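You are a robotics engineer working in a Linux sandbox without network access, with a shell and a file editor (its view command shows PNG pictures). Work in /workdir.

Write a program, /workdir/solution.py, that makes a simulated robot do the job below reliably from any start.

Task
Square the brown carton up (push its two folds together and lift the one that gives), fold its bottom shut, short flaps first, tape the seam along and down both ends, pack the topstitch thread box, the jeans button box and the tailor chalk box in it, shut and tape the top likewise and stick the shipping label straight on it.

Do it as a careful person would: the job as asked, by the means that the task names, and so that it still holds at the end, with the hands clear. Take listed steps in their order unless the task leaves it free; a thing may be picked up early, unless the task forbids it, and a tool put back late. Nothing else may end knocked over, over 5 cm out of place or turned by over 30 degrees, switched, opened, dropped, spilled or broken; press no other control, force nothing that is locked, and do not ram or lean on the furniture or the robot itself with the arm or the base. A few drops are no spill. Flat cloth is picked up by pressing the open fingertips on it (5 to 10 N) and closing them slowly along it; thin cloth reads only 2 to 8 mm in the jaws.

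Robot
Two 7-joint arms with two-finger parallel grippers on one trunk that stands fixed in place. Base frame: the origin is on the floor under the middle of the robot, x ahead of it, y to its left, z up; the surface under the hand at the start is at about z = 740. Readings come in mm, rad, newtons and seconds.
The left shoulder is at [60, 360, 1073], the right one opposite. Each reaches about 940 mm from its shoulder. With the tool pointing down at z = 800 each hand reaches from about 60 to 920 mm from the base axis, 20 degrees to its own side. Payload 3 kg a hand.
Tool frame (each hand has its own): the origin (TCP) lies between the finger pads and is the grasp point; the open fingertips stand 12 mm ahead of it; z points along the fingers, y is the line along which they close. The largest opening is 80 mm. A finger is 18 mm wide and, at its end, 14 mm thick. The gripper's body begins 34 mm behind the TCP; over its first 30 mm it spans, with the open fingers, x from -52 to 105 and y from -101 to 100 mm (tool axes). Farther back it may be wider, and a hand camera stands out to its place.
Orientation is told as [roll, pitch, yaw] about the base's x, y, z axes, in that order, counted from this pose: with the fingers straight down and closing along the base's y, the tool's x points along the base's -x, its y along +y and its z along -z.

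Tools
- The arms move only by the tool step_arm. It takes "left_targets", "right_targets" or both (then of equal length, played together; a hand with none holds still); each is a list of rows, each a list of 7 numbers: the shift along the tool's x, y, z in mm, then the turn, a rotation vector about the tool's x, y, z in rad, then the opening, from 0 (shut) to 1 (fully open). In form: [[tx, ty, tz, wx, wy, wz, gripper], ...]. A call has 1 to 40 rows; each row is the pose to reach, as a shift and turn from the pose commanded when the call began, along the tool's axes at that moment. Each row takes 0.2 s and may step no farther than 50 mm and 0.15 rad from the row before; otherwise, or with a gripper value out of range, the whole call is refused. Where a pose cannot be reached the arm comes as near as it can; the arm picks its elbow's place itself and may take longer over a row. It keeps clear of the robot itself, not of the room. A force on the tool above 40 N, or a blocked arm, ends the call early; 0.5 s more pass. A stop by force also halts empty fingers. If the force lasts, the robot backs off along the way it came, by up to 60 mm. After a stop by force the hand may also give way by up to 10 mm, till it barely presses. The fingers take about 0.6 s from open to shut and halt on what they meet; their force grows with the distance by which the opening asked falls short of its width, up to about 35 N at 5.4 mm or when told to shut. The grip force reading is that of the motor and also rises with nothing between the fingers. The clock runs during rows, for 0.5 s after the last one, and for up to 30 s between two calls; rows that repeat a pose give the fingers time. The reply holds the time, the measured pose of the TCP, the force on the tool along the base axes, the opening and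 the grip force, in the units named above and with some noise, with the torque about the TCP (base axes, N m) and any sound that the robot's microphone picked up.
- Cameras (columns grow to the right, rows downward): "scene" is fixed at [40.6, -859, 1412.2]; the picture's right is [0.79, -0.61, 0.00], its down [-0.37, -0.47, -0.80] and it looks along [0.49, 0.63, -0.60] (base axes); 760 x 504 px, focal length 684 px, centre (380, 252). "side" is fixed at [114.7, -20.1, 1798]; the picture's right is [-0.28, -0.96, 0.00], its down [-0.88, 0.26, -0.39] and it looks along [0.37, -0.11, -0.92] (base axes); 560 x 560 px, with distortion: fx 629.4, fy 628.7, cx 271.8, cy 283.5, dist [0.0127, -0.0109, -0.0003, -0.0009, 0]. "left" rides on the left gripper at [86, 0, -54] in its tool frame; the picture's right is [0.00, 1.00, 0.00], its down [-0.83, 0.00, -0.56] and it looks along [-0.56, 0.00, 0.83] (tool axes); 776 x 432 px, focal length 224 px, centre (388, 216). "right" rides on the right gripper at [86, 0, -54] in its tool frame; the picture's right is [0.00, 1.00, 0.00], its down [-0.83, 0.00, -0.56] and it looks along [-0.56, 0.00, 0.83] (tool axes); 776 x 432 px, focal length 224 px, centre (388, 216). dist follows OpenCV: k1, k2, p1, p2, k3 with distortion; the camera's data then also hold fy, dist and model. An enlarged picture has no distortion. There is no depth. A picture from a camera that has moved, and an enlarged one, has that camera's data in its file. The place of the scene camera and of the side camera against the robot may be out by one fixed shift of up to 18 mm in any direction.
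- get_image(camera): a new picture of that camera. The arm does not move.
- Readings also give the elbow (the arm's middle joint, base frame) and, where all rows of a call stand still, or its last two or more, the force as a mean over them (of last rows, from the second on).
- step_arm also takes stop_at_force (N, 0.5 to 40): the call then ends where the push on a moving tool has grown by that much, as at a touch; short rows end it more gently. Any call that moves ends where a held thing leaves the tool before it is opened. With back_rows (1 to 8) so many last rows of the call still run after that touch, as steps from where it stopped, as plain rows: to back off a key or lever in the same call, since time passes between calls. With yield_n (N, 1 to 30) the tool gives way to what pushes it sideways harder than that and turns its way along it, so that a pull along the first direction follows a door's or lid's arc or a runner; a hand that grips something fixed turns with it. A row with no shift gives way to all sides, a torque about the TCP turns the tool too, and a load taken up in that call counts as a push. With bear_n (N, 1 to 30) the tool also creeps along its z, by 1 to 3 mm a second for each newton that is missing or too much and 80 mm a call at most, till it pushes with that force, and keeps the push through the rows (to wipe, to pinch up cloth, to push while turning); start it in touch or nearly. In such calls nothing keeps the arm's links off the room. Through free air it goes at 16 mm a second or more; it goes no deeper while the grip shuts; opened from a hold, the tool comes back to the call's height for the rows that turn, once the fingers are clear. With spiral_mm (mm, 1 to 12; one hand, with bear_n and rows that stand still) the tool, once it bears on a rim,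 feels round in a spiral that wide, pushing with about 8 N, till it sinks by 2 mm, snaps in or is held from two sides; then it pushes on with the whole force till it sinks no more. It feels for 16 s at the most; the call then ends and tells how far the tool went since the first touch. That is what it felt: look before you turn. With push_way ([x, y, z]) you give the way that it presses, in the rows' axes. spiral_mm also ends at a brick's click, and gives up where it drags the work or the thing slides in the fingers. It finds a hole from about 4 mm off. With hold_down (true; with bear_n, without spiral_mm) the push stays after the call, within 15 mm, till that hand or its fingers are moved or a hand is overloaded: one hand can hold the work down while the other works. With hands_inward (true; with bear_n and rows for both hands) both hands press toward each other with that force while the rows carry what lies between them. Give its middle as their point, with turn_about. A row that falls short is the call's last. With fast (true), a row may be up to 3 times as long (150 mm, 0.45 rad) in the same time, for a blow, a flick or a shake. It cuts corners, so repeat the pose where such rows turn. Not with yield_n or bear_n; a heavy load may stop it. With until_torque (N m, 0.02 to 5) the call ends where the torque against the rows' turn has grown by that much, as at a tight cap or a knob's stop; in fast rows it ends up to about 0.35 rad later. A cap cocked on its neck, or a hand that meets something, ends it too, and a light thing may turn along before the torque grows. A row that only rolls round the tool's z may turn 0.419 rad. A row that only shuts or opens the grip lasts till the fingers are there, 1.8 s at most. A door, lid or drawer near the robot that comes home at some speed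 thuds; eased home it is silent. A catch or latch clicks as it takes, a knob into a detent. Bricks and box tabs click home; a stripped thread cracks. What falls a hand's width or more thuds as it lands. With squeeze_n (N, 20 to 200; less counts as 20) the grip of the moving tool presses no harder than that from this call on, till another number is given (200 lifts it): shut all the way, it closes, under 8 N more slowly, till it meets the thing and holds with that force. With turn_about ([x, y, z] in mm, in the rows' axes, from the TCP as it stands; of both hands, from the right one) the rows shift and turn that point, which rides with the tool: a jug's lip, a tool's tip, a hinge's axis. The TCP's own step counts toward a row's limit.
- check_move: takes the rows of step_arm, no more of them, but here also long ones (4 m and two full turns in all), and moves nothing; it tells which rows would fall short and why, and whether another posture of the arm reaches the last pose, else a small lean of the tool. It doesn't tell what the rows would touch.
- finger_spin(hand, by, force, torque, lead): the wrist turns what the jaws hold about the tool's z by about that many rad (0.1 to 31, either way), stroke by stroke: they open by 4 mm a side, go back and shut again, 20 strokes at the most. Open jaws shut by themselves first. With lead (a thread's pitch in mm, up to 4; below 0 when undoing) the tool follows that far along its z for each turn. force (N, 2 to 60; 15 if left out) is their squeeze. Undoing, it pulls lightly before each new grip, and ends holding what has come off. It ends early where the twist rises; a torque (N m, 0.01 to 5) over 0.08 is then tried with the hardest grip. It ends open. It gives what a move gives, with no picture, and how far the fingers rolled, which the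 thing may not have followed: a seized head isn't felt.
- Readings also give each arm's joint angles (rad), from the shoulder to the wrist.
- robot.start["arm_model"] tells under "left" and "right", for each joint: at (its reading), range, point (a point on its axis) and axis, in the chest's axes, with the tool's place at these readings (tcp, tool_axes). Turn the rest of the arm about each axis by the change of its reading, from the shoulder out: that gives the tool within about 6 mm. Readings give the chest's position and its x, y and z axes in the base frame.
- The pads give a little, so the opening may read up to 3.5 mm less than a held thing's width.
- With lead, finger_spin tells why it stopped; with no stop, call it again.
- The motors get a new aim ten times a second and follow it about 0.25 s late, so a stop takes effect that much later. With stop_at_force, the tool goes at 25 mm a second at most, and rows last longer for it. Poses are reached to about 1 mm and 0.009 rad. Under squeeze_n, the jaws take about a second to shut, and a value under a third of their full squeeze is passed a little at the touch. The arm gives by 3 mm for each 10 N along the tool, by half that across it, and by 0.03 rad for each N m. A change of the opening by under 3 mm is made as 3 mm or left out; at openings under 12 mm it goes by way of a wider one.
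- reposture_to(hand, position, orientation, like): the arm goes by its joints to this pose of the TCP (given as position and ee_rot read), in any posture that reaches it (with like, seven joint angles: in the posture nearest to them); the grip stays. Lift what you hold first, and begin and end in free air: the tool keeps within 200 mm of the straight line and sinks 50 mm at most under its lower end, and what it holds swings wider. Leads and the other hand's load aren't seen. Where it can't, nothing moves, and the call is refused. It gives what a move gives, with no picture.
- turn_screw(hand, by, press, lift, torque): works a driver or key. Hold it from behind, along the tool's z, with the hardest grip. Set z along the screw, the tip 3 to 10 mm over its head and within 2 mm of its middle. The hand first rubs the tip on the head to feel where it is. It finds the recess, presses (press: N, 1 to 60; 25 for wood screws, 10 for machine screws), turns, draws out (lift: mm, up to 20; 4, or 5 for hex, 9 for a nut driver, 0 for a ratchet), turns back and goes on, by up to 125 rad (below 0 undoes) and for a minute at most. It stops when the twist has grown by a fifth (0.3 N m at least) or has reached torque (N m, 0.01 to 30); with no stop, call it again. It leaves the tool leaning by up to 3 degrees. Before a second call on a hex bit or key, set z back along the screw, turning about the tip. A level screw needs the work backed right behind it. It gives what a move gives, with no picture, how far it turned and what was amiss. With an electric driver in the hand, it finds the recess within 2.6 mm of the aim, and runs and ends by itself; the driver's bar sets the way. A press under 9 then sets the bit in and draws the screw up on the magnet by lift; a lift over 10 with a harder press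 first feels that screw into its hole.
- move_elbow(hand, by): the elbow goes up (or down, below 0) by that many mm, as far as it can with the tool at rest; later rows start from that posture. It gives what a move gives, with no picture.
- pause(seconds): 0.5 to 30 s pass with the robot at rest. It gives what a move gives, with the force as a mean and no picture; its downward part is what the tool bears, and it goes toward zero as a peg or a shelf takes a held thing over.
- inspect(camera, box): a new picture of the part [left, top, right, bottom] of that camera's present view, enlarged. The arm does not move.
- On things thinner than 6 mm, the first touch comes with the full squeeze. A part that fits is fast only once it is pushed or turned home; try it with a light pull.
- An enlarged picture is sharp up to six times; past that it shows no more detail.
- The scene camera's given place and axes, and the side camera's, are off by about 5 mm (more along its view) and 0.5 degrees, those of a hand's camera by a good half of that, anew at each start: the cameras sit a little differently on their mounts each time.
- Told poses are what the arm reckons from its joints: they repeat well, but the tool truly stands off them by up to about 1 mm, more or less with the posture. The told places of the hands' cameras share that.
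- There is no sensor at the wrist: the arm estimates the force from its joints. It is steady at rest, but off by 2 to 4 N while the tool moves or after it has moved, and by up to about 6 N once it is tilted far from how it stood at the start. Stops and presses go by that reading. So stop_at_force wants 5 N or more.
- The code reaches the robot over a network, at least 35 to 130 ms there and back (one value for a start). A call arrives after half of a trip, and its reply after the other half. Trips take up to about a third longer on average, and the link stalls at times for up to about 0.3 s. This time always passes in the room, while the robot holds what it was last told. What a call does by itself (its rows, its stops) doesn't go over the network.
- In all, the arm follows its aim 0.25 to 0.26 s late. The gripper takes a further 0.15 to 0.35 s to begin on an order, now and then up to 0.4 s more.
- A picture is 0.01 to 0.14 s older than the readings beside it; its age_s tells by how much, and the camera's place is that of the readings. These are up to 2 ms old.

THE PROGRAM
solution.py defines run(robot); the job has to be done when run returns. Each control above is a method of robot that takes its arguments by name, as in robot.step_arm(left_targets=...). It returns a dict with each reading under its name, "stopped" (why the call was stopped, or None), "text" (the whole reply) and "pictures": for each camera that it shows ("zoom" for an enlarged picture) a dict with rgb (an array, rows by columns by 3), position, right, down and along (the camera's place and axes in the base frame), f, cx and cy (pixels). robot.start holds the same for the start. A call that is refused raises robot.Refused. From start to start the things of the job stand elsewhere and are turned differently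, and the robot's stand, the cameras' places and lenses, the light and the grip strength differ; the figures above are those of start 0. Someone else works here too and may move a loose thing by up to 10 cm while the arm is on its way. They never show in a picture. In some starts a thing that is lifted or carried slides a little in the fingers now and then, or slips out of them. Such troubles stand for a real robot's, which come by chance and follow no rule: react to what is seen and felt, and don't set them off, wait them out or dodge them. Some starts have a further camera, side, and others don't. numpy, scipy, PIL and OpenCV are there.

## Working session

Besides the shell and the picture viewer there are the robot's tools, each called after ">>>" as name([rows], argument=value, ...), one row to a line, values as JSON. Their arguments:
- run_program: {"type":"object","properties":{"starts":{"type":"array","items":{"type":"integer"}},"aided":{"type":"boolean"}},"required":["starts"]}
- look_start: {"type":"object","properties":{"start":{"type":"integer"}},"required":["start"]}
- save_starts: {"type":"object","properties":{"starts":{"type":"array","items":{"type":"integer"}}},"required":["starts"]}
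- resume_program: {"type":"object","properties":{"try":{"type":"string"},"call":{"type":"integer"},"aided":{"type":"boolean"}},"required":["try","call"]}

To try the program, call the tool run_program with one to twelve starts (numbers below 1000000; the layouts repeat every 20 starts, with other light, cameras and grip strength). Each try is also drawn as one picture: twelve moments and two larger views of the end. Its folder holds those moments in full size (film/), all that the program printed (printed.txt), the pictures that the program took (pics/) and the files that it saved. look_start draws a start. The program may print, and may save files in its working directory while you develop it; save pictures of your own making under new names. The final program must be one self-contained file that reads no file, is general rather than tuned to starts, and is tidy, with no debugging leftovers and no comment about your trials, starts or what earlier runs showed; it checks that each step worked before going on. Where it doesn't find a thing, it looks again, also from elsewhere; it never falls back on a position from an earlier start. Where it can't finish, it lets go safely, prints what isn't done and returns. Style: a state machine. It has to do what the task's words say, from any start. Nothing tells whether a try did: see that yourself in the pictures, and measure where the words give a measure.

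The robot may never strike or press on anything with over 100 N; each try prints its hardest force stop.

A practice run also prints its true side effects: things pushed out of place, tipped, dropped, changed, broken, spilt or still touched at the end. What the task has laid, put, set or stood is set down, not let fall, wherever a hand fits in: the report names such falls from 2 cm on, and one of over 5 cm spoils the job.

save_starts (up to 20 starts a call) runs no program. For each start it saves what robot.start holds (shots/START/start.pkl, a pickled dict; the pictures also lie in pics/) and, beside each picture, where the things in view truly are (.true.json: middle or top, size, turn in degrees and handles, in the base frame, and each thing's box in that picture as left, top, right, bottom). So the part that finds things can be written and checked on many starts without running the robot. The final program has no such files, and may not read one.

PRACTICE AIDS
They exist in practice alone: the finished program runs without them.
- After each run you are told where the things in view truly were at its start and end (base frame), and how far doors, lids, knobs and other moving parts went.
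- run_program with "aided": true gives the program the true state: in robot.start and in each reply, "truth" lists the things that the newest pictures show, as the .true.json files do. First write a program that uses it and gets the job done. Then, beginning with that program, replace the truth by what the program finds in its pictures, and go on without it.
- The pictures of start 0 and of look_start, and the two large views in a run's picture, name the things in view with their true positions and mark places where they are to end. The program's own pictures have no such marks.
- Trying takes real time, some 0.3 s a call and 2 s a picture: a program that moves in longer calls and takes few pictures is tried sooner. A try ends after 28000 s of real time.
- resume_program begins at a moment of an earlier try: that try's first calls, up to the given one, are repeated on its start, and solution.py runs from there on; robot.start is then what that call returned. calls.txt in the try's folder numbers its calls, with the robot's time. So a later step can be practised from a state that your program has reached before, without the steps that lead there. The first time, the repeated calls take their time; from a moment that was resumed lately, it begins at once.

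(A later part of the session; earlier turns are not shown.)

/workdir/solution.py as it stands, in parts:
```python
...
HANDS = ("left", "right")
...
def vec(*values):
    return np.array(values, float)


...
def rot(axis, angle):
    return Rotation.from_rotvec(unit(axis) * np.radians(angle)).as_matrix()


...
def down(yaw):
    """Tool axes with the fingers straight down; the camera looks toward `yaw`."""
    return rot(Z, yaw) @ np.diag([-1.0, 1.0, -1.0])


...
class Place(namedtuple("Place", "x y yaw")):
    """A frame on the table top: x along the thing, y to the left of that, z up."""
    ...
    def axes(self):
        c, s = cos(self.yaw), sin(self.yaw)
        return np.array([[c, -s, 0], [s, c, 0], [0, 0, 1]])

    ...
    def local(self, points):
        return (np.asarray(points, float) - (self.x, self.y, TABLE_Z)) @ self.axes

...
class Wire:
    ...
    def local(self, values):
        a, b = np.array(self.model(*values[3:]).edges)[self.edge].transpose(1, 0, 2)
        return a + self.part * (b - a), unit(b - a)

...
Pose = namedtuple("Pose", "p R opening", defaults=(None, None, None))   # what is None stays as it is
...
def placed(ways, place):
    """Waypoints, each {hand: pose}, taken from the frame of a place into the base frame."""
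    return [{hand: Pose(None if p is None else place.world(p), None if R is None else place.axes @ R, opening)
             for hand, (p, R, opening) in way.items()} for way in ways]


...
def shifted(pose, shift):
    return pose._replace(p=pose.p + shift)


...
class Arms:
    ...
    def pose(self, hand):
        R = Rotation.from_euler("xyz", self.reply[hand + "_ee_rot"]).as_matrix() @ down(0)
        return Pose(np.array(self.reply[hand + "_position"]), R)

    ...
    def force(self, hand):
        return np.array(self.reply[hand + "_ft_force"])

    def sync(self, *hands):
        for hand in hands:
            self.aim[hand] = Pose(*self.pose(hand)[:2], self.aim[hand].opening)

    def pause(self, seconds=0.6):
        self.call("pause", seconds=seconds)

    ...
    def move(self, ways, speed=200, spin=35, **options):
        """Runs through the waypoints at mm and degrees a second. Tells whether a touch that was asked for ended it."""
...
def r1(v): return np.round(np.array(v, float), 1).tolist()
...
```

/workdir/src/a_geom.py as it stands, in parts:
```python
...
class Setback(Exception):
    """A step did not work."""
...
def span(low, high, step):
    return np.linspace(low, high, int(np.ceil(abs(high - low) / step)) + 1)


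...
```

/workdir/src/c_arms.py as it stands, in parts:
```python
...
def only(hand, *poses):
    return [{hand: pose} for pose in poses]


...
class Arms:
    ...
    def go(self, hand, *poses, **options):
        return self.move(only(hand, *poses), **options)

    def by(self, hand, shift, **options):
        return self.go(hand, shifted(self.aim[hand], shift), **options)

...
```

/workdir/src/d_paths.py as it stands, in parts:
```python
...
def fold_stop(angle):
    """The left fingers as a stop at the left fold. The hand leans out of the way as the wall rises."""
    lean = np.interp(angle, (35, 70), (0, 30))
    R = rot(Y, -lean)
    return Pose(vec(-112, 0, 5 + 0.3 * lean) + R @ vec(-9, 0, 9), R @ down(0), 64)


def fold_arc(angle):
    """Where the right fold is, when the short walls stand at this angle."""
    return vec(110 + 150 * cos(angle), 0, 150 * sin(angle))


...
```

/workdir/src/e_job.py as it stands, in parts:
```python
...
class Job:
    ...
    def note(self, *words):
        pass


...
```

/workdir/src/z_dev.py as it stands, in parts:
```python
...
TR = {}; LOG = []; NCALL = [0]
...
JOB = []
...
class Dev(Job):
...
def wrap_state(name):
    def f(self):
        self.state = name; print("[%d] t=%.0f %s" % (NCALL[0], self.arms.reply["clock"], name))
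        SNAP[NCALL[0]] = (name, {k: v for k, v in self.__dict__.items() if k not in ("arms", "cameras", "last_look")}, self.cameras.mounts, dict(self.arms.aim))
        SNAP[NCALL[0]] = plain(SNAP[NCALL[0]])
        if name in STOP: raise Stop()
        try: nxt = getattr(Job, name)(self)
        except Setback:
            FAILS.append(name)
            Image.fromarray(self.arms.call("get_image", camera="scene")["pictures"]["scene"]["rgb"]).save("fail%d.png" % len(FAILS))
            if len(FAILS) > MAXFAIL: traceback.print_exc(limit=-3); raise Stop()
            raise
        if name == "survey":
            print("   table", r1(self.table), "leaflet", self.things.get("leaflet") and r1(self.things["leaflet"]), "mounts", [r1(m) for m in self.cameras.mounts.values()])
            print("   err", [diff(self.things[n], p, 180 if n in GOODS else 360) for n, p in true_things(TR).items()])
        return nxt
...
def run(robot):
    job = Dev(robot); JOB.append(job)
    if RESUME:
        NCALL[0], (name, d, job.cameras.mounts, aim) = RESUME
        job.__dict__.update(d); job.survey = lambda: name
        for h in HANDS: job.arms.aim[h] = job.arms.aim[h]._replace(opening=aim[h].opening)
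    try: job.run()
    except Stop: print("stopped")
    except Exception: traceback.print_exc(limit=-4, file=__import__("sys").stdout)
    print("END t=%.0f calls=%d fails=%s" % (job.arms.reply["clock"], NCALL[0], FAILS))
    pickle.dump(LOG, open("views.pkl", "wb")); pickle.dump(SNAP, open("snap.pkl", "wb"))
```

View /workdir/v/a.png

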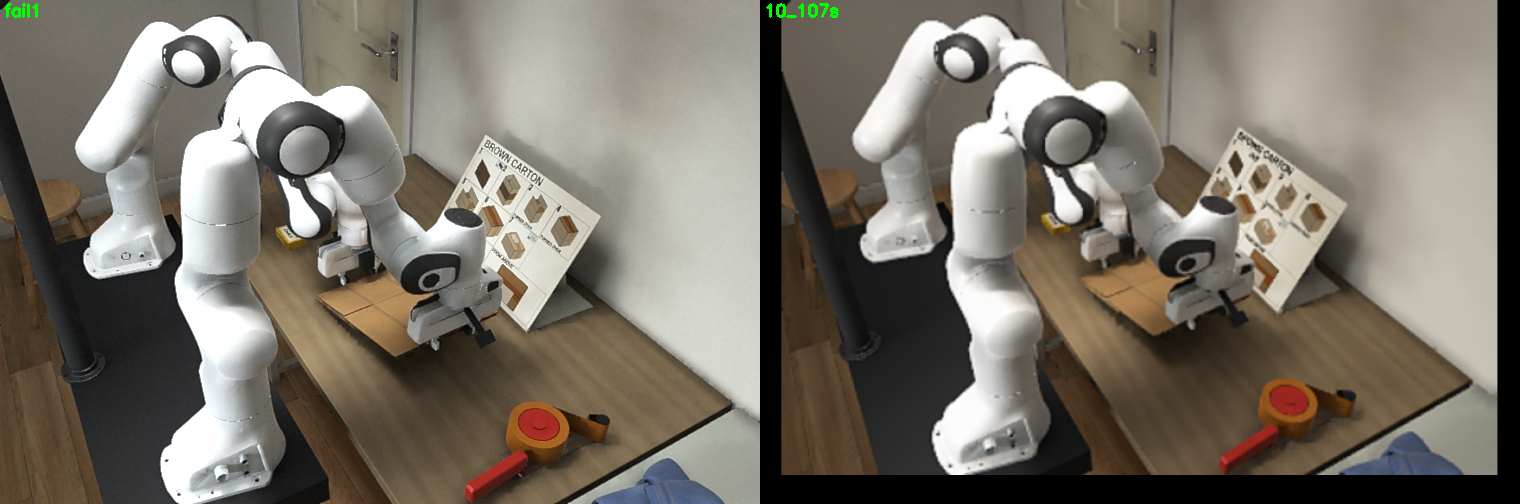

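```bash
cd /workdir; for r in 005 006 007 008 009 013; do echo == $r; grep -v "^  \[" runs/${r}_start7/printed.txt | sed -E 's/ (bbf|btf|fbf|ftf|lbf|ltf|rbf|rtf|bw|lw)=[-0-9]+//g' | cut -c1-190 | head -9; done; sed -n 50,56p runs/054_start7/calls.txt
```

```text
== 005
[2] t=22  | L [484.8 -77.6 753.9] [-1.4  4.6  2.1] 48 R [ 485.  -465.   760.7] [-0.1 -2.9 -1.1] 48 | [485.0, -196.0, 742.0] -90.0 0 rw=2
[4] t=24 0 | L [485.1 -77.3 753.9] [-1.4  6.1  2.2] 48 R [ 485.  -464.6  761.6] [ 0.1 -4.3 -1. ] 48 | [485.0, -196.0, 742.0] -90.0 0 rw=2
[6] t=26 1 | L [485.2 -77.  753.9] [-1.4  7.   2.5] 48 R [ 484.8 -464.1  762.4] [ 0.3 -5.3 -1. ] 48 | [485.0, -195.0, 743.0] -90.0 0 rw=2
[8] t=28 2 | L [485.3 -76.4 753.9] [-1.5  7.9  2.2] 48 R [ 485.2 -463.6  763.6] [ 0.6 -6.1 -1. ] 48 | [486.0, -195.0, 743.0] -90.0 1 rw=2
[10] t=30 3 | L [485.3 -75.5 753.8] [-1.4  9.3  2.6] 48 R [ 485.2 -462.9  764.7] [ 0.6 -7.6 -1.2] 48 | [486.0, -194.0, 743.0] -90.0 1 rw=2
[12] t=32 4 | L [485.4 -75.2 753.8] [-1.5 10.2  2.9] 48 R [ 484.8 -462.5  765.1] [ 0.8 -8.7 -1.1] 48 | [485.0, -194.0, 743.0] -90.0 1 rw=2
[14] t=34 5 | L [485.6 -75.  753.8] [-1.6 11.1  3.2] 48 R [ 485.2 -462.1  766.5] [  0.5 -10.5  -0.9] 48 | [486.0, -193.0, 744.0] -90.0 1 rw=2
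[16] t=36 6 | L [485.8 -74.5 753.9] [-1.8 12.1  3.8] 48 R [ 484.6 -461.4  767.5] [  0.7 -11.8  -0.3] 48 | [486.0, -193.0, 744.0] -90.0 1 rw=2
[18] t=38 7 | L [485.8 -74.  753.9] [-2.5 13.2  4. ] 48 R [ 484.8 -460.2  768.8] [  1.  -13.5  -0.3] 48 | [486.0, -192.0, 742.0] -90.0 0 rw=6
== 006
[0] t=38  | L [485.5 -73.8 753.9] [-2.5 13.2  4. ] 48 R [ 484.9 -460.7  768.6] [  1.  -13.5  -0.3] 48 | [486.0, -192.0, 742.0] -90.0 0
[2] t=40 10 | L [485.5 -73.8 753.8] [-2.4 13.1  3.9] 48 R [ 485.1 -459.9  773.5] [  1.5 -12.3  -1.6] 48 | [486.0, -192.0, 742.0] -90.0 0
[4] t=43 15 | L [485.6 -73.4 753.8] [-2.4 14.   4.1] 48 R [ 485.4 -457.7  784.1] [  1.7 -13.9  -0.4] 48 | [486.0, -192.0, 742.0] -90.0 0
[6] t=46 22 | L [485.9 -72.4 754. ] [-2.3 16.2  5.1] 48 R [ 485.3 -453.2  800.4] [ -0.4 -16.1   1.5] 48 | [486.0, -191.0, 742.0] -90.0 0
[8] t=48 30 | L [486.1 -71.9 753.6] [-2.3 17.3  5.2] 48 R [ 485.8 -444.6  820.8] [ -1.2 -18.6   4.9] 48 | [486.0, -191.0, 742.0] -90.0 0
[10] t=52 40 | L [486.  -70.9 753.5] [-2.4 18.8  5.2] 48 R [ 486.3 -430.6  844. ] [ -1.2 -20.4  10.3] 48 | [486.0, -191.0, 742.0] -90.0 0
[12] t=54 50 | L [485.8 -70.5 753. ] [-2.4 19.8  4.8] 48 R [ 486.7 -411.4  865.5] [ -2.  -19.5  17. ] 48 | [486.0, -191.0, 742.0] -90.0 0
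[14] t=58 60 | L [486.5 -67.8 753.8] [-3.7 31.3  3.6] 48 R [ 486.7 -392.4  880.2] [ -2.  -29.   15.9] 48 | [487.0, -190.0, 742.0] -90.0 0
[17] t=61 rel | L [487.  -69.8 753.4] [-0.8 23.9  3.7] 48 R [ 486.6 -399.1  876. ] [  0.5 -17.7   7.9] 48 | [487.0, -191.0, 742.0] -90.0 0 rw=54
== 007
[1] t=3 at | L [ 631.   130.  1016.1] [1.8 0.4 1.1] 80 R [ 424.1 -594.5  768.5] [0.4 0.6 0.4] 44 | [485.0, -200.0, 742.0] -90.0 0 rw=2
     [469.0, -571.0, 769.0] 10.0 0 [[380.0, -604.0, 769.0]] [-0.02, 0.1, -0.18] 0.1 [-0.342, 0.384, -0.168, 2.569, 0.319, 0.208, -0.983]
[2] t=5 shut | L [ 631.   129.7 1016.1] [1.6 0.2 1.2] 80 R [ 423.9 -594.5  768.5] [0.5 0.5 0.3] 22 | [485.0, -200.0, 742.0] -90.0 0 rw=2
     [469.0, -569.0, 769.0] 10.0 0 [[380.0, -602.0, 769.0]] [-0.18, 0.41, -0.18] 34.9 [-0.339, 0.382, -0.169, 2.571, 0.316, 0.204, -0.979]
[4] t=9 lift | L [ 631.1  129.7 1016.1] [ 0.7 -0.7  1.2] 80 R [ 424.5 -595.2  808.6] [ 0.9  0.8 -4.6] 22 | [485.0, -200.0, 742.0] -90.0 0 rw=2
     [469.0, -570.0, 809.0] 10.0 0 [[380.0, -603.0, 809.0]] [-0.15, 0.5, -0.13] 34.9 [-0.274, 0.255, -0.257, 2.602, 0.223, 0.3, -0.909]
[7] t=13 lift | L [ 631.   129.6 1016.1] [-0.3  1.6  0.1] 80 R [ 424.6 -595.  1009. ] [ 0.4  0.4 -6.1] 22 | [485.0, -200.0, 742.0] -90.0 0
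     [470.0, -569.0, 1010.0] 10.0 0 [[381.0, -602.0, 1009.0]] [-0.13, 0.35, -0.15] 34.3 [-0.257, -0.274, -0.312, 2.527, -0.106, 0.878, -0.665]
[0.37, -0.38, -1.05, 2.85, 2.4, 1.0, -0.46] 0.18689105594477962 [  13.9 -454.9 1382. ]
== 008
[ 568.5 -423.   815.8]
Traceback (most recent call last):
  File "solution.py", line 141, in run
    b.repost('left',p+Z*60,R); b.go('left',p)
    ~~~~~~~~^^^^^^^^^^^^^^^^^
== 009
[ 569.3 -344.8  931. ]
[5] a roller [ 479.4 -649.8  770. ] F [-0.8  1.4 -4.5] [0.47, 0.19, -0.59] 22.0 [-49.   17.5  -0.8] [44.3 -0.2 -1. ]
[7] touch roller [ 480.2 -650.8  755.2] F [-1.6  1.9 -3.3] [0.31, 0.22, -0.77] 22.0 [-48.9  17.   -0.4] [44.5 -0.4 -0.7]
754.00324949231
[10] b roller [ 480.2 -630.2  755. ] F [-0.9  1.5  2.4] [0.13, 0.22, -0.56] 22.0 [-49.   17.5  -1. ] [44.4 -0.  -0.7]
[13] c roller [ 479.8 -590.6  755.1] F [ 0.4 -0.8  0.4] [0.22, 0.19, -0.44] 22.0 [-48.9  17.1  -0.6] [44.5 -0.4 -0.3]
[16] d roller [ 479.3 -568.5  772.9] F [ 0.  -0.1 -3.8] [0.4, 0.31, -0.48] 22.0 [-49.2  17.5  -0.3] [44.4  0.3 -1. ]
[19] e roller [ 479.2 -569.   793.5] F [-1.2  2.2 -4.8] [0.24, 0.19, -0.65] 22.0 [-49.2  16.6  -0.9] [44.7 -0.  -0.9]
[22] f roller [ 480.1 -569.5  793.3] F [ 0.2  2.2 -4.4] [0.09, 0.35, -0.69] 22.0 [-48.9  17.5  -1.1] [44.1  0.4 -0.2]
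== 013
[4] t=9 push | L [485.6 -76.8 753.7] [-0.4  2.3 -0.7] 64 R [ 485.  -464.6  754. ] [ 0.7 -0.2 -0.2] 64 | [485.0, -196.0, 742.0] -90.0 0 rw=2
[ 485.  -464.6  754. ]
[6] t=12 6 | L [486.8 -70.7 753.3] [-0.1 15.9  3.8] 64 R [ 485.  -457.6  765. ] [  0.  -16.7  -0.5] 64 | [486.0, -189.0, 744.0] -90.0 1 rw=2
[8] t=14 12 | L [487.  -70.2 753.2] [ 0.1 17.1  3.7] 64 R [ 485.5 -456.5  780.9] [ -0.5 -17.1  -0.8] 64 | [486.0, -188.0, 748.0] -90.0 3 rw=2
[10] t=18 25 | L [486.9 -69.6 753.1] [-0.1 18.9  4. ] 64 R [ 485.7 -451.8  813.7] [  0.1 -21.5   1.5] 64 | [486.0, -187.0, 758.0] -90.0 8 rw=2
[12] t=23 45 | L [486.5 -70.1 753.4] [ 0.4 12.7  0.1] 64 R [ 486.  -419.5  857.6] [ -0.4 -10.9   6. ] 64 | [486.0, -191.0, 743.0] -90.0 0 rw=43
[14] t=27 60 | L [486.5 -69.5 754.9] [-0.  14.6 -1. ] 64 R [ 486.3 -388.6  883.7] [-0.7 -9.6 12. ] 64 | [486.0, -192.0, 745.0] -90.0 2 rw=60
[16] t=30 70 | L [486.6 -69.4 756.1] [-2.7 12.3 -3.7] 64 R [ 486.3 -364.1  896.1] [-1.5 -8.7 13.7] 64 | [486.0, -193.0, 746.0] -90.0 2 rw=72
[18] t=34 80 | L [486.6 -69.6 756.2] [-2.1 11.1 -3.4] 64 R [ 486.6 -337.9  903.2] [-1.2 -7.1 17. ] 64 | [486.0, -193.0, 747.0] -90.0 3 rw=83
50 83.8 s step_arm
51 85.4 s step_arm
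52 86.2 s step_arm
53 88.9 s step_arm
54 95.6 s step_arm
55 95.7 s get_image
```

```bash
cd /workdir; python3 - <<'E'
p='dev/build'; s=open(p).read()
s=s.replace("open('/workdir/solution.py','w')","if 'exp' in o: s+=open('/workdir/dev/%s.py'%o['exp']).read()\nopen('/workdir/solution.py','w')")
open(p,'w').write(s)
p='src/z_dev.py'; s=open(p).read()
s=s.replace("    try: job.run()\n","    try: experiment(job) if 'experiment' in globals() else job.run()\n")
open(p,'w').write(s)
E
cat > dev/x1.py <<'E'
def experiment(job):
    a=job.arms; a.pause()
    def fl(): 
        t=TR['brown carton']; return Place(*t['centre'][:2],t['yaw'])
    def tip(x,h,lean,s):   # s=-1 left, +1 right; leading lower edge of the fingers at (x,h)
        R=rot(Y,s*lean); return Pose(vec(x,0,h)+R@vec(9*s,0,12),R@down(90+90*s),64)
    place=fl()
    a.move(placed([{'left':tip(-125,150,0,-1),'right':tip(275,150,0,1)}],place))
    for hl,ll,hr,lr in ((2,0,8.7,0),(2,0,7,0),(2,0,10.5,0),(2,10,8.7,0),(2,10,8.7,10),(2,10,7,10),(2,10,10.5,10),(3.5,10,8.7,10),(2,10,4,10),(2,10,4,-8),(3.5,10,7,0)):
        place=fl()
        a.move(placed([{'left':tip(-118,20,ll,-1),'right':tip(270,20,lr,1)}],place)); a.sync(*HANDS)
        a.move(placed([{'left':tip(-118,hl,ll,-1),'right':tip(270,hr,lr,1)}],place),speed=25)
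        a.move(placed([{'left':tip(-112,hl,ll,-1)}],place),speed=25)
        a.move(placed([{'right':tip(248,hr,lr,1)}],place),speed=10,stop_at_force=6)
        p=place.local(a.aim['right'].p); out=[]
        for k in range(1,10):
            a.move(placed([{'right':Pose(p+vec(-2.2*k,0,2+0.9*k))}],place),speed=12); a.pause(.5)
            F=place.axes.T@a.force('right'); w=TR['right wall']['now']
            out.append('%.0f:%.0f'%(F[0],w))
            if w>3.5 or F[0]>29: break
        print((hl,ll,hr,lr),'hR %.1f hL %.1f'%(p[2]-tip(0,0,lr,1).p[2],place.local(a.pose('left').p)[2]-tip(0,0,ll,-1).p[2]),*out)
        a.move(placed([{'right':Pose(p+vec(-2,0,0))},{'right':Pose(p+vec(8,0,0))}],place),speed=15); a.pause()
    print(TR['right wall']['now'])
E
dev/build exp=x1 resume=054_start7:45
```

```text
(no output)
```

>>> resume_program(try="054_start7", call=45, aided=true)

```text
start 7: the program crashed; ended at 77 s after 0 calls; force stops 0; side effects: none; picture: runs/055_start7/film.png
truly, at the start (base frame, mm): brown carton middle [485.0, -200.0, 742.0], turned -90.0 degrees; topstitch thread box middle [515.0, 164.0, 757.0], turned 78.0 degrees; brown carton inside top [440.0, -200.0, 818.0], turned -90.0 degrees; jeans button box middle [348.0, -5.0, 755.0], turned -48.0 degrees; tailor chalk box middle [327.0, 236.0, 752.0], turned 91.0 degrees; shipping label middle [595.0, 80.0, 815.0], turned -90.0 degrees; label feeder middle [621.0, 80.0, 777.0], turned -90.0 degrees; brown carton back top flap middle [574.0, -350.0, 751.0], turned to 0.0 degrees (shut 90.0, open 0.0); brown carton front top flap middle [574.0, -200.0, 742.0], turned to 0.0 degrees (shut 90.0, open 0.0); brown carton left top flap middle [570.0, -165.0, 748.0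], turned to 0.0 degrees (shut 90.0, open 0.0); brown carton back wall middle [485.0, -350.0, 751.0], turned to 178.0 degrees (shut 90.0, open 0.0); carton leaflet middle [814.0, -250.0, 873.0], turned -90.0 degrees; brown carton right top flap middle [570.0, -385.0, 744.0], turned to -0.0 degrees (shut 90.0, open 0.0); brown carton left wall middle [485.0, -165.0, 748.0], turned to 2.0 degrees (shut 90.0, open 0.0); brown carton right wall middle [485.0, -385.0, 744.0], turned to 2.0 degrees (shut 90.0, open 0.0); brown carton back bottom flap middle [396.0, -350.0, 751.0], turned to 0.0 degrees (shut 90.0, open 0.0)
truly, at the end (base frame, mm): brown carton middle [490.0, -216.0, 742.0], turned -90.0 degrees; topstitch thread box middle [515.0, 164.0, 757.0], turned 78.0 degrees; brown carton inside top [446.0, -216.0, 818.0], turned -90.0 degrees; jeans button box middle [348.0, -5.0, 755.0], turned -48.0 degrees; tailor chalk box middle [327.0, 236.0, 752.0], turned 91.0 degrees; shipping label middle [595.0, 80.0, 815.0], turned -90.0 degrees; brown carton left bottom flap middle [405.0, -181.0, 748.0], turned to 0.0 degrees (shut 90.0, open 0.0); brown carton right bottom flap middle [406.0, -401.0, 744.0], turned to -0.0 degrees (shut 90.0, open 0.0); brown carton back bottom flap middle [402.0, -366.0, 751.0], turned to 0.0 degrees (shut 90.0, open 0.0); brown carton left wall middle [490.0, -181.0, 748.0], turned to 2.0 degrees (shut 90.0, open 0.0); brown carton front bottom flap middle [401.0, -216.0, 742.0], turned to 0.0 degrees (shut 90.0, open 0.0); brown carton right wall middle [491.0, -402.0, 744.0], turned to 2.0 degrees (shut 90.0, open 0.0); brown carton back wall middle [490.0, -366.0, 751.0], turned to 178.0 degrees (shut 90.0, open 0.0); brown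 carton left top flap middle [575.0, -181.0, 748.0], turned to 0.0 degrees (shut 90.0, open 0.0); brown carton right top flap middle [576.0, -401.0, 744.0], turned to -0.0 degrees (shut 90.0, open 0.0); brown carton back top flap middle [579.0, -366.0, 751.0], turned to 0.0 degrees (shut 90.0, open 0.0)
truly, parts that move: brown carton back top flap turns from 90 (shut) to 0 (open) degrees: 0 at the start, 0 to 0 on the way, 0 at the end; brown carton front top flap turns from 90 (shut) to 0 (open) degrees: 0 at the start, 0 to 0 on the way, 0 at the end; brown carton left top flap turns from 90 (shut) to 0 (open) degrees: 0 at the start, 0 to 0 on the way, 0 at the end; brown carton back wall turns from 90 (shut) to 0 (open) degrees: 178 at the start, 178 to 178 on the way, 178 at the end; brown carton right top flap turns from 90 (shut) to 0 (open) degrees: -0 at the start, -0 to -0 on the way, -0 at the end; brown carton left wall turns from 90 (shut) to 0 (open) degrees: 2 at the start, 2 to 2 on the way, 2 at the end; brown carton right wall turns from 90 (shut) to 0 (open) degrees: 2 at the start, 2 to 2 on the way, 2 at the end; brown carton back bottom flap turns from 90 (shut) to 0 (open) degrees: 0 at the start, 0 to 0 on the way, 0 at the end
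Traceback (most recent call last):
  File "solution.py", line 1580, in run
    job = Dev(robot); JOB.append(job)
  File "solution.py", line 892, in __init__
    self.cameras = Cameras(self.arms)
                   ~~~~~~~^^^^^^^^^^^
  File "solution.py", line 614, in __init__
    self.first = {hand: (arms.robot.start["pictures"][hand], arms.pose(hand)) for hand in HANDS}
                         ~~~~~~~~~~~~~~~~~~~~~~~~~~~~^^^^^^
KeyError: 'left'
```

```bash
cd /workdir; dev/sub <<'E'
@@ z_dev
<<<<
    job = Dev(robot); JOB.append(job)
====
    if RESUME: robot.start["pictures"] = {h: robot.get_image(camera=h)["pictures"][h] for h in HANDS}
    job = Dev(robot); JOB.append(job)
>>>>
<<<<
        job.__dict__.update(d); job.survey = lambda: name
====
        job.__dict__.update(d); job.survey = lambda: name; NCALL[0] += 2
>>>>
E
dev/build exp=x1 resume=054_start7:45
```

```text
(no output)
```

>>> resume_program(try="054_start7", call=45, aided=true)

```text
start 7: the program ran to its end; ended at 338 s after 222 calls; force stops 0; side effects: none; picture: runs/056_start7/film.png
truly, at the start (base frame, mm): brown carton middle [485.0, -200.0, 742.0], turned -90.0 degrees; topstitch thread box middle [515.0, 164.0, 757.0], turned 78.0 degrees; brown carton inside top [440.0, -200.0, 818.0], turned -90.0 degrees; jeans button box middle [348.0, -5.0, 755.0], turned -48.0 degrees; tailor chalk box middle [327.0, 236.0, 752.0], turned 91.0 degrees; shipping label middle [595.0, 80.0, 815.0], turned -90.0 degrees; label feeder middle [621.0, 80.0, 777.0], turned -90.0 degrees; brown carton back top flap middle [574.0, -350.0, 751.0], turned to 0.0 degrees (shut 90.0, open 0.0); brown carton front top flap middle [574.0, -200.0, 742.0], turned to 0.0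 degrees (shut 90.0, open 0.0); brown carton left top flap middle [570.0, -165.0, 748.0], turned to 0.0 degrees (shut 90.0, open 0.0); brown carton back wall middle [485.0, -350.0, 751.0], turned to 178.0 degrees (shut 90.0, open 0.0); carton leaflet middle [814.0, -250.0, 873.0], turned -90.0 degrees; brown carton right top flap middle [570.0, -385.0, 744.0], turned to -0.0 degrees (shut 90.0, open 0.0); brown carton left wall middle [485.0, -165.0, 748.0], turned to 2.0 degrees (shut 90.0, open 0.0); brown carton right wall middle [485.0, -385.0, 744.0], turned to 2.0 degrees (shut 90.0, open 0.0); brown carton back bottom flap middle [396.0, -350.0, 751.0], turned to 0.0 degrees (shut 90.0, open 0.0)
truly, at the end (base frame, mm): brown carton middle [492.0, -187.0, 742.0], turned -90.0 degrees; topstitch thread box middle [515.0, 164.0, 757.0], turned 78.0 degrees; brown carton inside top [447.0, -187.0, 818.0], turned -90.0 degrees; jeans button box middle [348.0, -5.0, 755.0], turned -48.0 degrees; tailor chalk box middle [327.0, 236.0, 752.0], turned 91.0 degrees; shipping label middle [595.0, 80.0, 815.0], turned -90.0 degrees; brown carton left wall middle [492.0, -152.0, 748.0], turned to 2.0 degrees (shut 90.0, open 0.0); brown carton right wall middle [491.0, -372.0, 744.0], turned to 2.0 degrees (shut 90.0, open 0.0); brown carton left top flap middle [576.0, -152.0, 748.0], turned to 0.1 degrees (shut 90.0, open 0.0); brown carton left bottom flap middle [407.0, -152.0, 748.0], turned to 0.1 degrees (shut 90.0, open 0.0); brown carton right top flap middle [576.0, -372.0, 744.0], turned to 0.0 degrees (shut 90.0, open 0.0); brown carton right bottom flap middle [407.0, -372.0, 744.0], turned to 0.0 degrees (shut 90.0, open 0.0); brown carton back wall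 middle [491.0, -337.0, 751.0], turned to 178.0 degrees (shut 90.0, open 0.0); brown carton front top flap middle [580.0, -187.0, 742.0], turned to 0.0 degrees (shut 90.0, open 0.0); brown carton front bottom flap middle [403.0, -187.0, 742.0], turned to 0.0 degrees (shut 90.0, open 0.0); brown carton back top flap middle [580.0, -337.0, 751.0], turned to 0.0 degrees (shut 90.0, open 0.0)
truly, parts that move: brown carton back top flap turns from 90 (shut) to 0 (open) degrees: 0 at the start, 0 to 0 on the way, 0 at the end; brown carton front top flap turns from 90 (shut) to 0 (open) degrees: 0 at the start, 0 to 0 on the way, 0 at the end; brown carton left top flap turns from 90 (shut) to 0 (open) degrees: 0 at the start, 0 to 0.1 on the way, 0.1 at the end; brown carton back wall turns from 90 (shut) to 0 (open) degrees: 178 at the start, 175.3 to 178 on the way, 178 at the end; brown carton right top flap turns from 90 (shut) to 0 (open) degrees: -0 at the start, -0 to -0 on the way, 0 at the end; brown carton left wall turns from 90 (shut) to 0 (open) degrees: 2 at the start, 2 to 4.7 on the way, 2 at the end; brown carton right wall turns from 90 (shut) to 0 (open) degrees: 2 at the start, 2 to 4.7 on the way, 2 at the end; brown carton back bottom flap turns from 90 (shut) to 0 (open) degrees: 0 at the start, 0 to 0 on the way, 0 at the end
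(2, 0, 8.7, 0) hR 8.2 hL 1.2 3:2 6:2 9:2 11:2 14:4
(2, 0, 7, 0) hR 7.7 hL 2.3 3:2 7:2 9:2 12:2 13:5
(2, 0, 10.5, 0) hR 11.0 hL 2.5 -0:2 -0:2 0:2 0:2 1:2 0:2 -1:2 -1:2 -0:2
(2, 10, 8.7, 0) hR 9.2 hL 3.3 3:2 6:2 8:2 12:4
(2, 10, 8.7, 10) hR 9.2 hL 3.2 3:2 -0:2 0:2 -1:2 -0:2 -0:2 -0:2 0:2 -0:2
(2, 10, 7, 10) hR 7.5 hL 3.2 1:2 3:2 6:2 -0:2 -0:2 -0:2 0:2 -1:2 -1:2
(2, 10, 10.5, 10) hR 11.4 hL 3.4 -0:2 1:2 0:2 -0:2 -0:2 0:2 0:2 -0:2 0:2
(3.5, 10, 8.7, 10) hR 9.1 hL 3.2 3:2 -0:2 0:2 -0:2 -0:2 -0:2 0:2 -1:2 -1:2
(2, 10, 4, 10) hR 4.7 hL 3.3 2:2 4:2 6:2 9:3 12:3 15:4
(2, 10, 4, -8) hR 3.6 hL 3.2 3:2 6:2 9:2 12:2 15:2 18:5
(3.5, 10, 7, 0) hR 7.3 hL 3.2 4:2 7:2 8:2 12:3 14:4
2.0
END t=338 calls=267 fails=[]
```

```bash
cd /workdir; dev/sub <<'E'
@@ d_paths
<<<<
def fold_pusher(angle):
....
    return only("right", *(Pose(corner + fold_arc(angle) - fold_arc(start)) for angle in angles))
====
def fold_pusher(angle):
    """The right fingers at the right fold. They meet a flat carton high up, where a push has a lever to open it."""
    return Pose(fold_arc(angle) + vec(9, 0, np.interp(angle, (6, 25), (14, 9))), down(180), 64)


def lift_fold(touch, start, angles):
    """From a touch on the right fold at the start angle, squeezes the folds together and carries that fold up."""
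    squeezes = np.interp(angles, (2, 2.8, 5.5, 7, 12, 25, 45), (0, 2, 17, 17, 14, 8, 4))
    return [{"left": fold_stop(angle),
             "right": Pose(touch + fold_pusher(angle).p - fold_pusher(start).p - squeeze * X)}
            for angle, squeeze in zip(angles, squeezes)]


def bend_over(corner, start, angles):
    """The right fingers on the upper corner, which is here at the start angle."""
    return only("right", *(Pose(corner + fold_arc(angle) - fold_arc(start)) for angle in angles))
>>>>
@@ e_job
<<<<
        self.arms.move(placed(lift_fold(place.local(self.arms.aim["right"].p), angle), place), speed=20, spin=14)
....
        return "square_up"
====
        touch = place.local(self.arms.aim["right"].p)
        rising = [a for a in (2.8, 5.5, 7, 12, 18, 25, 35) if a > angle]
        self.arms.move(placed(lift_fold(touch, angle, rising), place), speed=18)
        self.note("35", self.arms.force("left"), self.arms.force("right"))
        if self.arms.force("right") @ place.axes[:, 0] > 24:
            self.arms.move(placed(lift_fold(touch, angle, rising[::-1] + [angle]), place), speed=25)
            raise Setback("the fold did not give")
        rising = [a for a in span(42, 84, 7) if a > angle] or [84]
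        self.arms.move(placed(lift_fold(touch, angle, rising), place), speed=22, spin=14)
        self.note("84", self.arms.force("left"), self.arms.force("right"))
        self.arms.by("left", place.axes @ vec(-25, 0, 30), speed=25)
        self.arms.by("left", place.axes @ vec(-130, 0, 230))
        # The creases spring back by half, so the walls are pressed as far past square as they will go.
        corner = place.local(self.arms.aim["right"].p)
        self.arms.move(placed(bend_over(corner, 87, span(90, 125, 5)), place), speed=28)
        self.arms.move(placed(bend_over(corner, 87, span(130, 148, 6)), place), speed=18, stop_at_force=22)
        self.note("bent", self.arms.force("right"), TR["right wall"]["now"])
        self.arms.move(placed(bend_over(place.local(self.arms.aim["right"].p), 135, span(130, 90, 10)), place), speed=35)
        self.arms.by("right", place.axes @ vec(40, 0, 40), speed=30)
        return "square_up"
>>>>
@@ z_dev
<<<<
TR = {}; LOG
====
class TRD(dict):
    def __missing__(self, k):
        if self: raise KeyError(k)
        return {"now": None}
TR = TRD(); LOG
>>>>
E
dev/build maxfail=0 resume=054_start7:45
```

```text
(no output)
```

>>> resume_program(try="054_start7", call=45, aided=true)

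```text
start 7: the program ran to its end; ended at 140 s after 31 calls; force stops 0; side effects: kit carton right is still touched; kit carton left is still touched; picture: runs/057_start7/film.png
truly, at the start (base frame, mm): brown carton middle [485.0, -200.0, 742.0], turned -90.0 degrees; topstitch thread box middle [515.0, 164.0, 757.0], turned 78.0 degrees; brown carton inside top [440.0, -200.0, 818.0], turned -90.0 degrees; jeans button box middle [348.0, -5.0, 755.0], turned -48.0 degrees; tailor chalk box middle [327.0, 236.0, 752.0], turned 91.0 degrees; shipping label middle [595.0, 80.0, 815.0], turned -90.0 degrees; label feeder middle [621.0, 80.0, 777.0], turned -90.0 degrees; brown carton back top flap middle [574.0, -350.0, 751.0], turned to 0.0 degrees (shut 90.0, open 0.0); brown carton front top flap middle [574.0, -200.0, 742.0], turned to 0.0 degrees (shut 90.0, open 0.0); brown carton left top flap middle [570.0, -165.0, 748.0], turned to 0.0 degrees (shut 90.0, open 0.0); brown carton back wall middle [485.0, -350.0, 751.0], turned to 178.0 degrees (shut 90.0, open 0.0); carton leaflet middle [814.0, -250.0, 873.0], turned -90.0 degrees; brown carton right top flap middle [570.0, -385.0, 744.0], turned to -0.0 degrees (shut 90.0, open 0.0); brown carton left wall middle [485.0, -165.0, 748.0], turned to 2.0 degrees (shut 90.0, open 0.0); brown carton right wall middle [485.0, -385.0, 744.0], turned to 2.0 degrees (shut 90.0, open 0.0); brown carton back bottom flap middle [396.0, -350.0, 751.0], turned to 0.0 degrees (shut 90.0, open 0.0)
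truly, at the end (base frame, mm): brown carton middle [493.0, -243.0, 742.0], turned -90.0 degrees; topstitch thread box middle [515.0, 164.0, 757.0], turned 78.0 degrees; brown carton inside top [448.0, -243.0, 819.0], turned -90.0 degrees; jeans button box middle [348.0, -5.0, 755.0], turned -48.0 degrees; tailor chalk box middle [327.0, 236.0, 752.0], turned 91.0 degrees; shipping label middle [595.0, 80.0, 815.0], turned -90.0 degrees; brown carton left wall middle [492.0, -119.0, 818.0], turned to 99.5 degrees (shut 90.0, open 0.0); brown carton right wall middle [493.0, -343.0, 818.0], turned to 99.5 degrees (shut 90.0, open 0.0); brown carton left top flap middle [577.0, -119.0, 818.0], turned to 0.0 degrees (shut 90.0, open 0.0); brown carton left bottom flap middle [408.0, -119.0, 818.0], turned to -0.0 degrees (shut 90.0, open 0.0); brown carton right top flap middle [578.0, -342.0, 818.0], turned to -0.0 degrees (shut 90.0, open 0.0); brown carton right bottom flap middle [408.0, -343.0, 818.0], turned to -0.0 degrees (shut 90.0, open 0.0); brown carton back wall middle [493.0, -219.0, 894.0], turned to 80.5 degrees (shut 90.0, open 0.0); brown carton back top flap middle [582.0, -218.0, 894.0], turned to 0.1 degrees (shut 90.0, open 0.0); brown carton back bottom flap middle [404.0, -219.0, 894.0], turned to 0.1 degrees (shut 90.0, open 0.0); brown carton front top flap middle [582.0, -243.0, 742.0], turned to 0.0 degrees (shut 90.0, open 0.0)
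truly, parts that move: brown carton back top flap turns from 90 (shut) to 0 (open) degrees: 0 at the start, 0 to 0.1 on the way, 0.1 at the end; brown carton front top flap turns from 90 (shut) to 0 (open) degrees: 0 at the start, 0 to 0 on the way, 0 at the end; brown carton left top flap turns from 90 (shut) to 0 (open) degrees: 0 at the start, 0 to 0 on the way, 0 at the end; brown carton back wall turns from 90 (shut) to 0 (open) degrees: 178 at the start, 45 to 178 on the way, 80.5 at the end; brown carton right top flap turns from 90 (shut) to 0 (open) degrees: -0 at the start, -0 to -0 on the way, -0 at the end; brown carton left wall turns from 90 (shut) to 0 (open) degrees: 2 at the start, 2 to 135 on the way, 99.5 at the end; brown carton right wall turns from 90 (shut) to 0 (open) degrees: 2 at the start, 2 to 135 on the way, 99.5 at the end; brown carton back bottom flap turns from 90 (shut) to 0 (open) degrees: 0 at the start, 0 to 0.1 on the way, 0.1 at the end
[47] t=77 square_up
   tube [490.0, -216.0, -90.0] 2
   [56] 35 [-1.4, 14.3, 4.5] [0.9, -10.8, 3.6]
   [57] 84 [-0.4, 15.9, 0.1] [-2.6, -9.1, 14.5]
   [61] bent [-0.8, 1.1, 2.9] 135.0
[63] t=120 square_up
   tube [493.0, -220.0, -90.0] 82.8
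Traceback (most recent call last):
  File "solution.py", line 1575, in f
    try: nxt = getattr(Job, name)(self)
               ~~~~~~~~~~~~~~~~~~^^^^^^
  File "solution.py", line 1144, in square_up
    raise Setback("the folds were not felt")
<run_path>.Setback: the folds were not felt
stopped
END t=140 calls=76 fails=['square_up']
```

```bash
cd /workdir; cat > dev/x2.py <<'E'
def experiment(job):
    a=job.arms; a.pause()
    def fl(): 
        t=TR['brown carton']; return Place(*t['centre'][:2],t['yaw'])
    def say(s): print(s,TR['right wall']['now'],r1(fl()),r1(fl().local(a.pose('right').p)-fold_arc(TR['right wall']['now'])),r1(fl().axes.T@a.force('right')))
    say('start')
    for dwell in (0,3,10,25):
        place=fl(); ang=TR['right wall']['now']
        if dwell:
            def at(t,d=0): return Pose(fold_arc(t)+vec(9,0,12-d),down(180),64)
            a.move(placed(only('right',shifted(at(ang),vec(5,0,30)),shifted(at(ang),vec(3,0,8))),place),speed=60); a.sync('right')
            a.move(placed(only('right',at(ang,4)),place),speed=15); say(' touch')
            for t in (95,110,125,133):
                a.move(placed(only('right',at(t-7,4),at(t,4)),place),speed=28); say(' %d'%t)
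            a.move(placed(only('right',at(139,4)),place),speed=18); say(' 139'); a.pause(dwell); say(' dwelt')
        c=place.local(a.aim['right'].p) if not dwell else at(135).p
        for t in (120,105,95,88,80):
            a.move(placed(bend_over(c,135,[t+7,t]),place),speed=35)
            if t<100: say(' back %d'%t)
        a.by('right',place.axes@vec(30,0,30),speed=30); say('dwell %d'%dwell)
E
dev/build exp=x2 resume=057_start7:47; sed -i 's/^\(STATES=.*RESUME=(\)47,/\161,/' solution.py
```

```text
Traceback (most recent call last):
  File "/workdir/solution.py", line 1503
    STATES=['flare', 'label', 'long_flaps', 'pack', 'park_gun', 'place_flat', 'press_label', 'short_flaps', 'square_up', 'stand_up', 'survey', 'tape', 'turn_over']; STOP=['']; TRUTH=0; MAXFAIL=2; RESUME=(47,('square_up',{'table':Place(246.0,-829.0,0.0),'gun_home':Place(469.62234262028187,-571.3187848704268,10.126446490795814),'gun_park':Place(501.0,-724.0,5.0),'squaring_place':None,'work_place':None,'things':{'leaflet':Place(714.0,-255.0,0.0),'label':Place(595.1909985350123,79.4426283511241,-0.19302998608963012),'topstitch thread box':Place(514.5883175535947,163.43855535086317,77.7490533948947),'tailor chalk box':Place(327.3092001937112,235.5894447760551,90.8370388546282),'jeans button box':Place(347.54122552858024,-4.529585777252943,131.49801699040538),'gun':Place(501.0,-724.0,5.0),'flat':Place(490.3216733643152,-217.56570794377404,269.9355264266511)},'held':{},'stance':Stance(126.0,179.0),'taped':False,'packed':[],'carton_place':None,'state':'square_up','survey':<function run.<locals>.<
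                                                                                                                                                                                                                                                                                                                                                                                                                                                                                                                                                                                                                                                                                                                                                                                                                                                                                                                                                                                                                   ^
SyntaxError: invalid syntax

During handling of the above exception, another exception occurred:

Traceback (most recent call last):
  File "/workdir/dev/build", line 18, in <module>
    open('/workdir/solution.py','w').write(s); py_compile.compile('/workdir/solution.py',doraise=True)
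                                               ~~~~~~~~~~~~~~~~~~^^^^^^^^^^^^^^^^^^^^^^^^^^^^^^^^^^^^^
py_compile.PyCompileError:   File "/workdir/solution.py", line 1503
    STATES=['flare', 'label', 'long_flaps', 'pack', 'park_gun', 'place_flat', 'press_label', 'short_flaps', 'square_up', 'stand_up', 'survey', 'tape', 'turn_over']; STOP=['']; TRUTH=0; MAXFAIL=2; RESUME=(47,('square_up',{'table':Place(246.0,-829.0,0.0),'gun_home':Place(469.62234262028187,-571.3187848704268,10.126446490795814),'gun_park':Place(501.0,-724.0,5.0),'squaring_place':None,'work_place':None,'things':{'leaflet':Place(714.0,-255.0,0.0),'label':Place(595.1909985350123,79.4426283511241,-0.19302998608963012),'topstitch thread box':Place(514.5883175535947,163.43855535086317,77.7490533948947),'tailor chalk box':Place(327.3092001937112,235.5894447760551,90.8370388546282),'jeans button box':Place(347.54122552858024,-4.529585777252943,131.49801699040538),'gun':Place(501.0,-724.0,5.0),'flat':Place(490.3216733643152,-217.56570794377404,269.9355264266511)},'held':{},'stance':Stance(126.0,179.0),'taped':False,'packed':[],'carton_place':None,'state':'square_up','survey':<function run.<locals>.<
                                                                                                                                                                                                                                                                                                                                                                                                                                                                                                                                                                                                                                                                                                                                                                                                                                                                                                                                                                                                                   ^
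SyntaxError: invalid syntax
```

>>> resume_program(try="057_start7", call=61, aided=true)

```text
start 7: the program crashed; ended at 114 s after 0 calls; force stops 0; side effects: kit carton right is still touched; picture: runs/058_start7/film.png
truly, at the start (base frame, mm): brown carton middle [485.0, -200.0, 742.0], turned -90.0 degrees; topstitch thread box middle [515.0, 164.0, 757.0], turned 78.0 degrees; brown carton inside top [440.0, -200.0, 818.0], turned -90.0 degrees; jeans button box middle [348.0, -5.0, 755.0], turned -48.0 degrees; tailor chalk box middle [327.0, 236.0, 752.0], turned 91.0 degrees; shipping label middle [595.0, 80.0, 815.0], turned -90.0 degrees; label feeder middle [621.0, 80.0, 777.0], turned -90.0 degrees; brown carton back top flap middle [574.0, -350.0, 751.0], turned to 0.0 degrees (shut 90.0, open 0.0); brown carton front top flap middle [574.0, -200.0, 742.0], turned to 0.0 degrees (shut 90.0, open 0.0); brown carton left top flap middle [570.0, -165.0, 748.0], turned to 0.0 degrees (shut 90.0, open 0.0); brown carton back wall middle [485.0, -350.0, 751.0], turned to 178.0 degrees (shut 90.0, open 0.0); carton leaflet middle [814.0, -250.0, 873.0], turned -90.0 degrees; brown carton right top flap middle [570.0, -385.0, 744.0], turned to -0.0 degrees (shut 90.0, open 0.0); brown carton left wall middle [485.0, -165.0, 748.0], turned to 2.0 degrees (shut 90.0, open 0.0); brown carton right wall middle [485.0, -385.0, 744.0], turned to 2.0 degrees (shut 90.0, open 0.0); brown carton back bottom flap middle [396.0, -350.0, 751.0], turned to 0.0 degrees (shut 90.0, open 0.0)
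truly, at the end (base frame, mm): brown carton middle [493.0, -221.0, 742.0], turned -90.0 degrees; topstitch thread box middle [515.0, 164.0, 757.0], turned 78.0 degrees; brown carton inside top [448.0, -221.0, 818.0], turned -90.0 degrees; jeans button box middle [348.0, -5.0, 755.0], turned -48.0 degrees; tailor chalk box middle [327.0, 236.0, 752.0], turned 91.0 degrees; shipping label middle [595.0, 80.0, 815.0], turned -90.0 degrees; brown carton right wall middle [493.0, -279.0, 798.0], turned to 135.0 degrees (shut 90.0, open 0.0); brown carton right bottom flap middle [408.0, -279.0, 798.0], turned to -0.0 degrees (shut 90.0, open 0.0); brown carton right top flap middle [578.0, -279.0, 798.0], turned to -0.0 degrees (shut 90.0, open 0.0); brown carton back wall middle [492.0, -115.0, 851.0], turned to 45.0 degrees (shut 90.0, open 0.0); brown carton back bottom flap middle [403.0, -115.0, 851.0], turned to 0.1 degrees (shut 90.0, open 0.0); brown carton back top flap middle [581.0, -114.0, 851.0], turned to 0.1 degrees (shut 90.0, open 0.0); brown carton front bottom flap middle [404.0, -221.0, 742.0], turned to 0.1 degrees (shut 90.0, open 0.0); brown carton front top flap middle [581.0, -221.0, 742.0], turned to 0.0 degrees (shut 90.0, open 0.0); brown carton left wall middle [492.0, -57.0, 795.0], turned to 135.0 degrees (shut 90.0, open 0.0); brown carton left bottom flap middle [407.0, -57.0, 795.0], turned to 0.0 degrees (shut 90.0, open 0.0)
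truly, parts that move: brown carton back top flap turns from 90 (shut) to 0 (open) degrees: 0 at the start, 0 to 0.1 on the way, 0.1 at the end; brown carton front top flap turns from 90 (shut) to 0 (open) degrees: 0 at the start, 0 to 0 on the way, 0 at the end; brown carton left top flap turns from 90 (shut) to 0 (open) degrees: 0 at the start, 0 to 0 on the way, 0 at the end; brown carton back wall turns from 90 (shut) to 0 (open) degrees: 178 at the start, 45 to 178 on the way, 45 at the end; brown carton right top flap turns from 90 (shut) to 0 (open) degrees: -0 at the start, -0 to -0 on the way, -0 at the end; brown carton left wall turns from 90 (shut) to 0 (open) degrees: 2 at the start, 2 to 135 on the way, 135 at the end; brown carton right wall turns from 90 (shut) to 0 (open) degrees: 2 at the start, 2 to 135 on the way, 135 at the end; brown carton back bottom flap turns from 90 (shut) to 0 (open) degrees: 0 at the start, 0 to 0.1 on the way, 0.1 at the end
Traceback (most recent call last):
  File "solution.py", line 1503
    STATES=['flare', 'label', 'long_flaps', 'pack', 'park_gun', 'place_flat', 'press_label', 'short_flaps', 'square_up', 'stand_up', 'survey', 'tape', 'turn_over']; STOP=['']; TRUTH=0; MAXFAIL=2; RESUME=(61,('square_up',{'table':Place(246.0,-829.0,0.0),'gun_home':Place(469.62234262028187,-571.3187848704268,10.126446490795814),'gun_park':Place(501.0,-724.0,5.0),'squaring_place':None,'work_place':None,'things':{'leaflet':Place(714.0,-255.0,0.0),'label':Place(595.1909985350123,79.4426283511241,-0.19302998608963012),'topstitch thread box':Place(514.5883175535947,163.43855535086317,77.7490533948947),'tailor chalk box':Place(327.3092001937112,235.5894447760551,90.8370388546282),'jeans button box':Place(347.54122552858024,-4.529585777252943,131.49801699040538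),'gun':Place(501.0,-724.0,5.0),'flat':Place(490.3216733643152,-217.56570794377404,269.9355264266511)},'held':{},'stance':Stance(126.0,179.0),'taped':False,'packed':[],'carton_place':None,'state':'square_up','survey':<function run.<locals>.<
                                                                                                                                                                                                                                                                                                                                                                                                                                                                                                                                                                                                                                                                                                                                                                                                                                                                                                                                                                                                                   ^
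SyntaxError: invalid syntax
```

```bash
cd /workdir; python3 - <<'E'
p='dev/build'; s=open(p).read()
s=s.replace("""res='(%s,%s)'%(n,pickle.load(open(f'/workdir/runs/{d}/snap.pkl','rb'))[int(n)])""",
"""S=pickle.load(open(f'/workdir/runs/{d}/snap.pkl','rb')); res='(%s,%s)'%(n,re.sub(r",'survey':<function.*?0x\\w+>",'',S[max(k for k in S if k<=int(n))]))""")
s=s.replace("py_compile.compile('/workdir/solution.py',doraise=True)","\ntry: compile(s,'solution.py','exec')\nexcept SyntaxError as e: print('SYNTAX',e.lineno,e.msg,(e.text or '')[:150])")
open(p,'w').write(s)
p='src/z_dev.py'; s=open(p).read()
s=s.replace('("arms", "cameras", "last_look")','("arms", "cameras", "last_look", "survey")')
open(p,'w').write(s)
E
dev/build exp=x2 resume=057_start7:61; python3 -m pyflakes solution.py 2>&1 | head
```

```text
python3.13: No module named pyflakes
```

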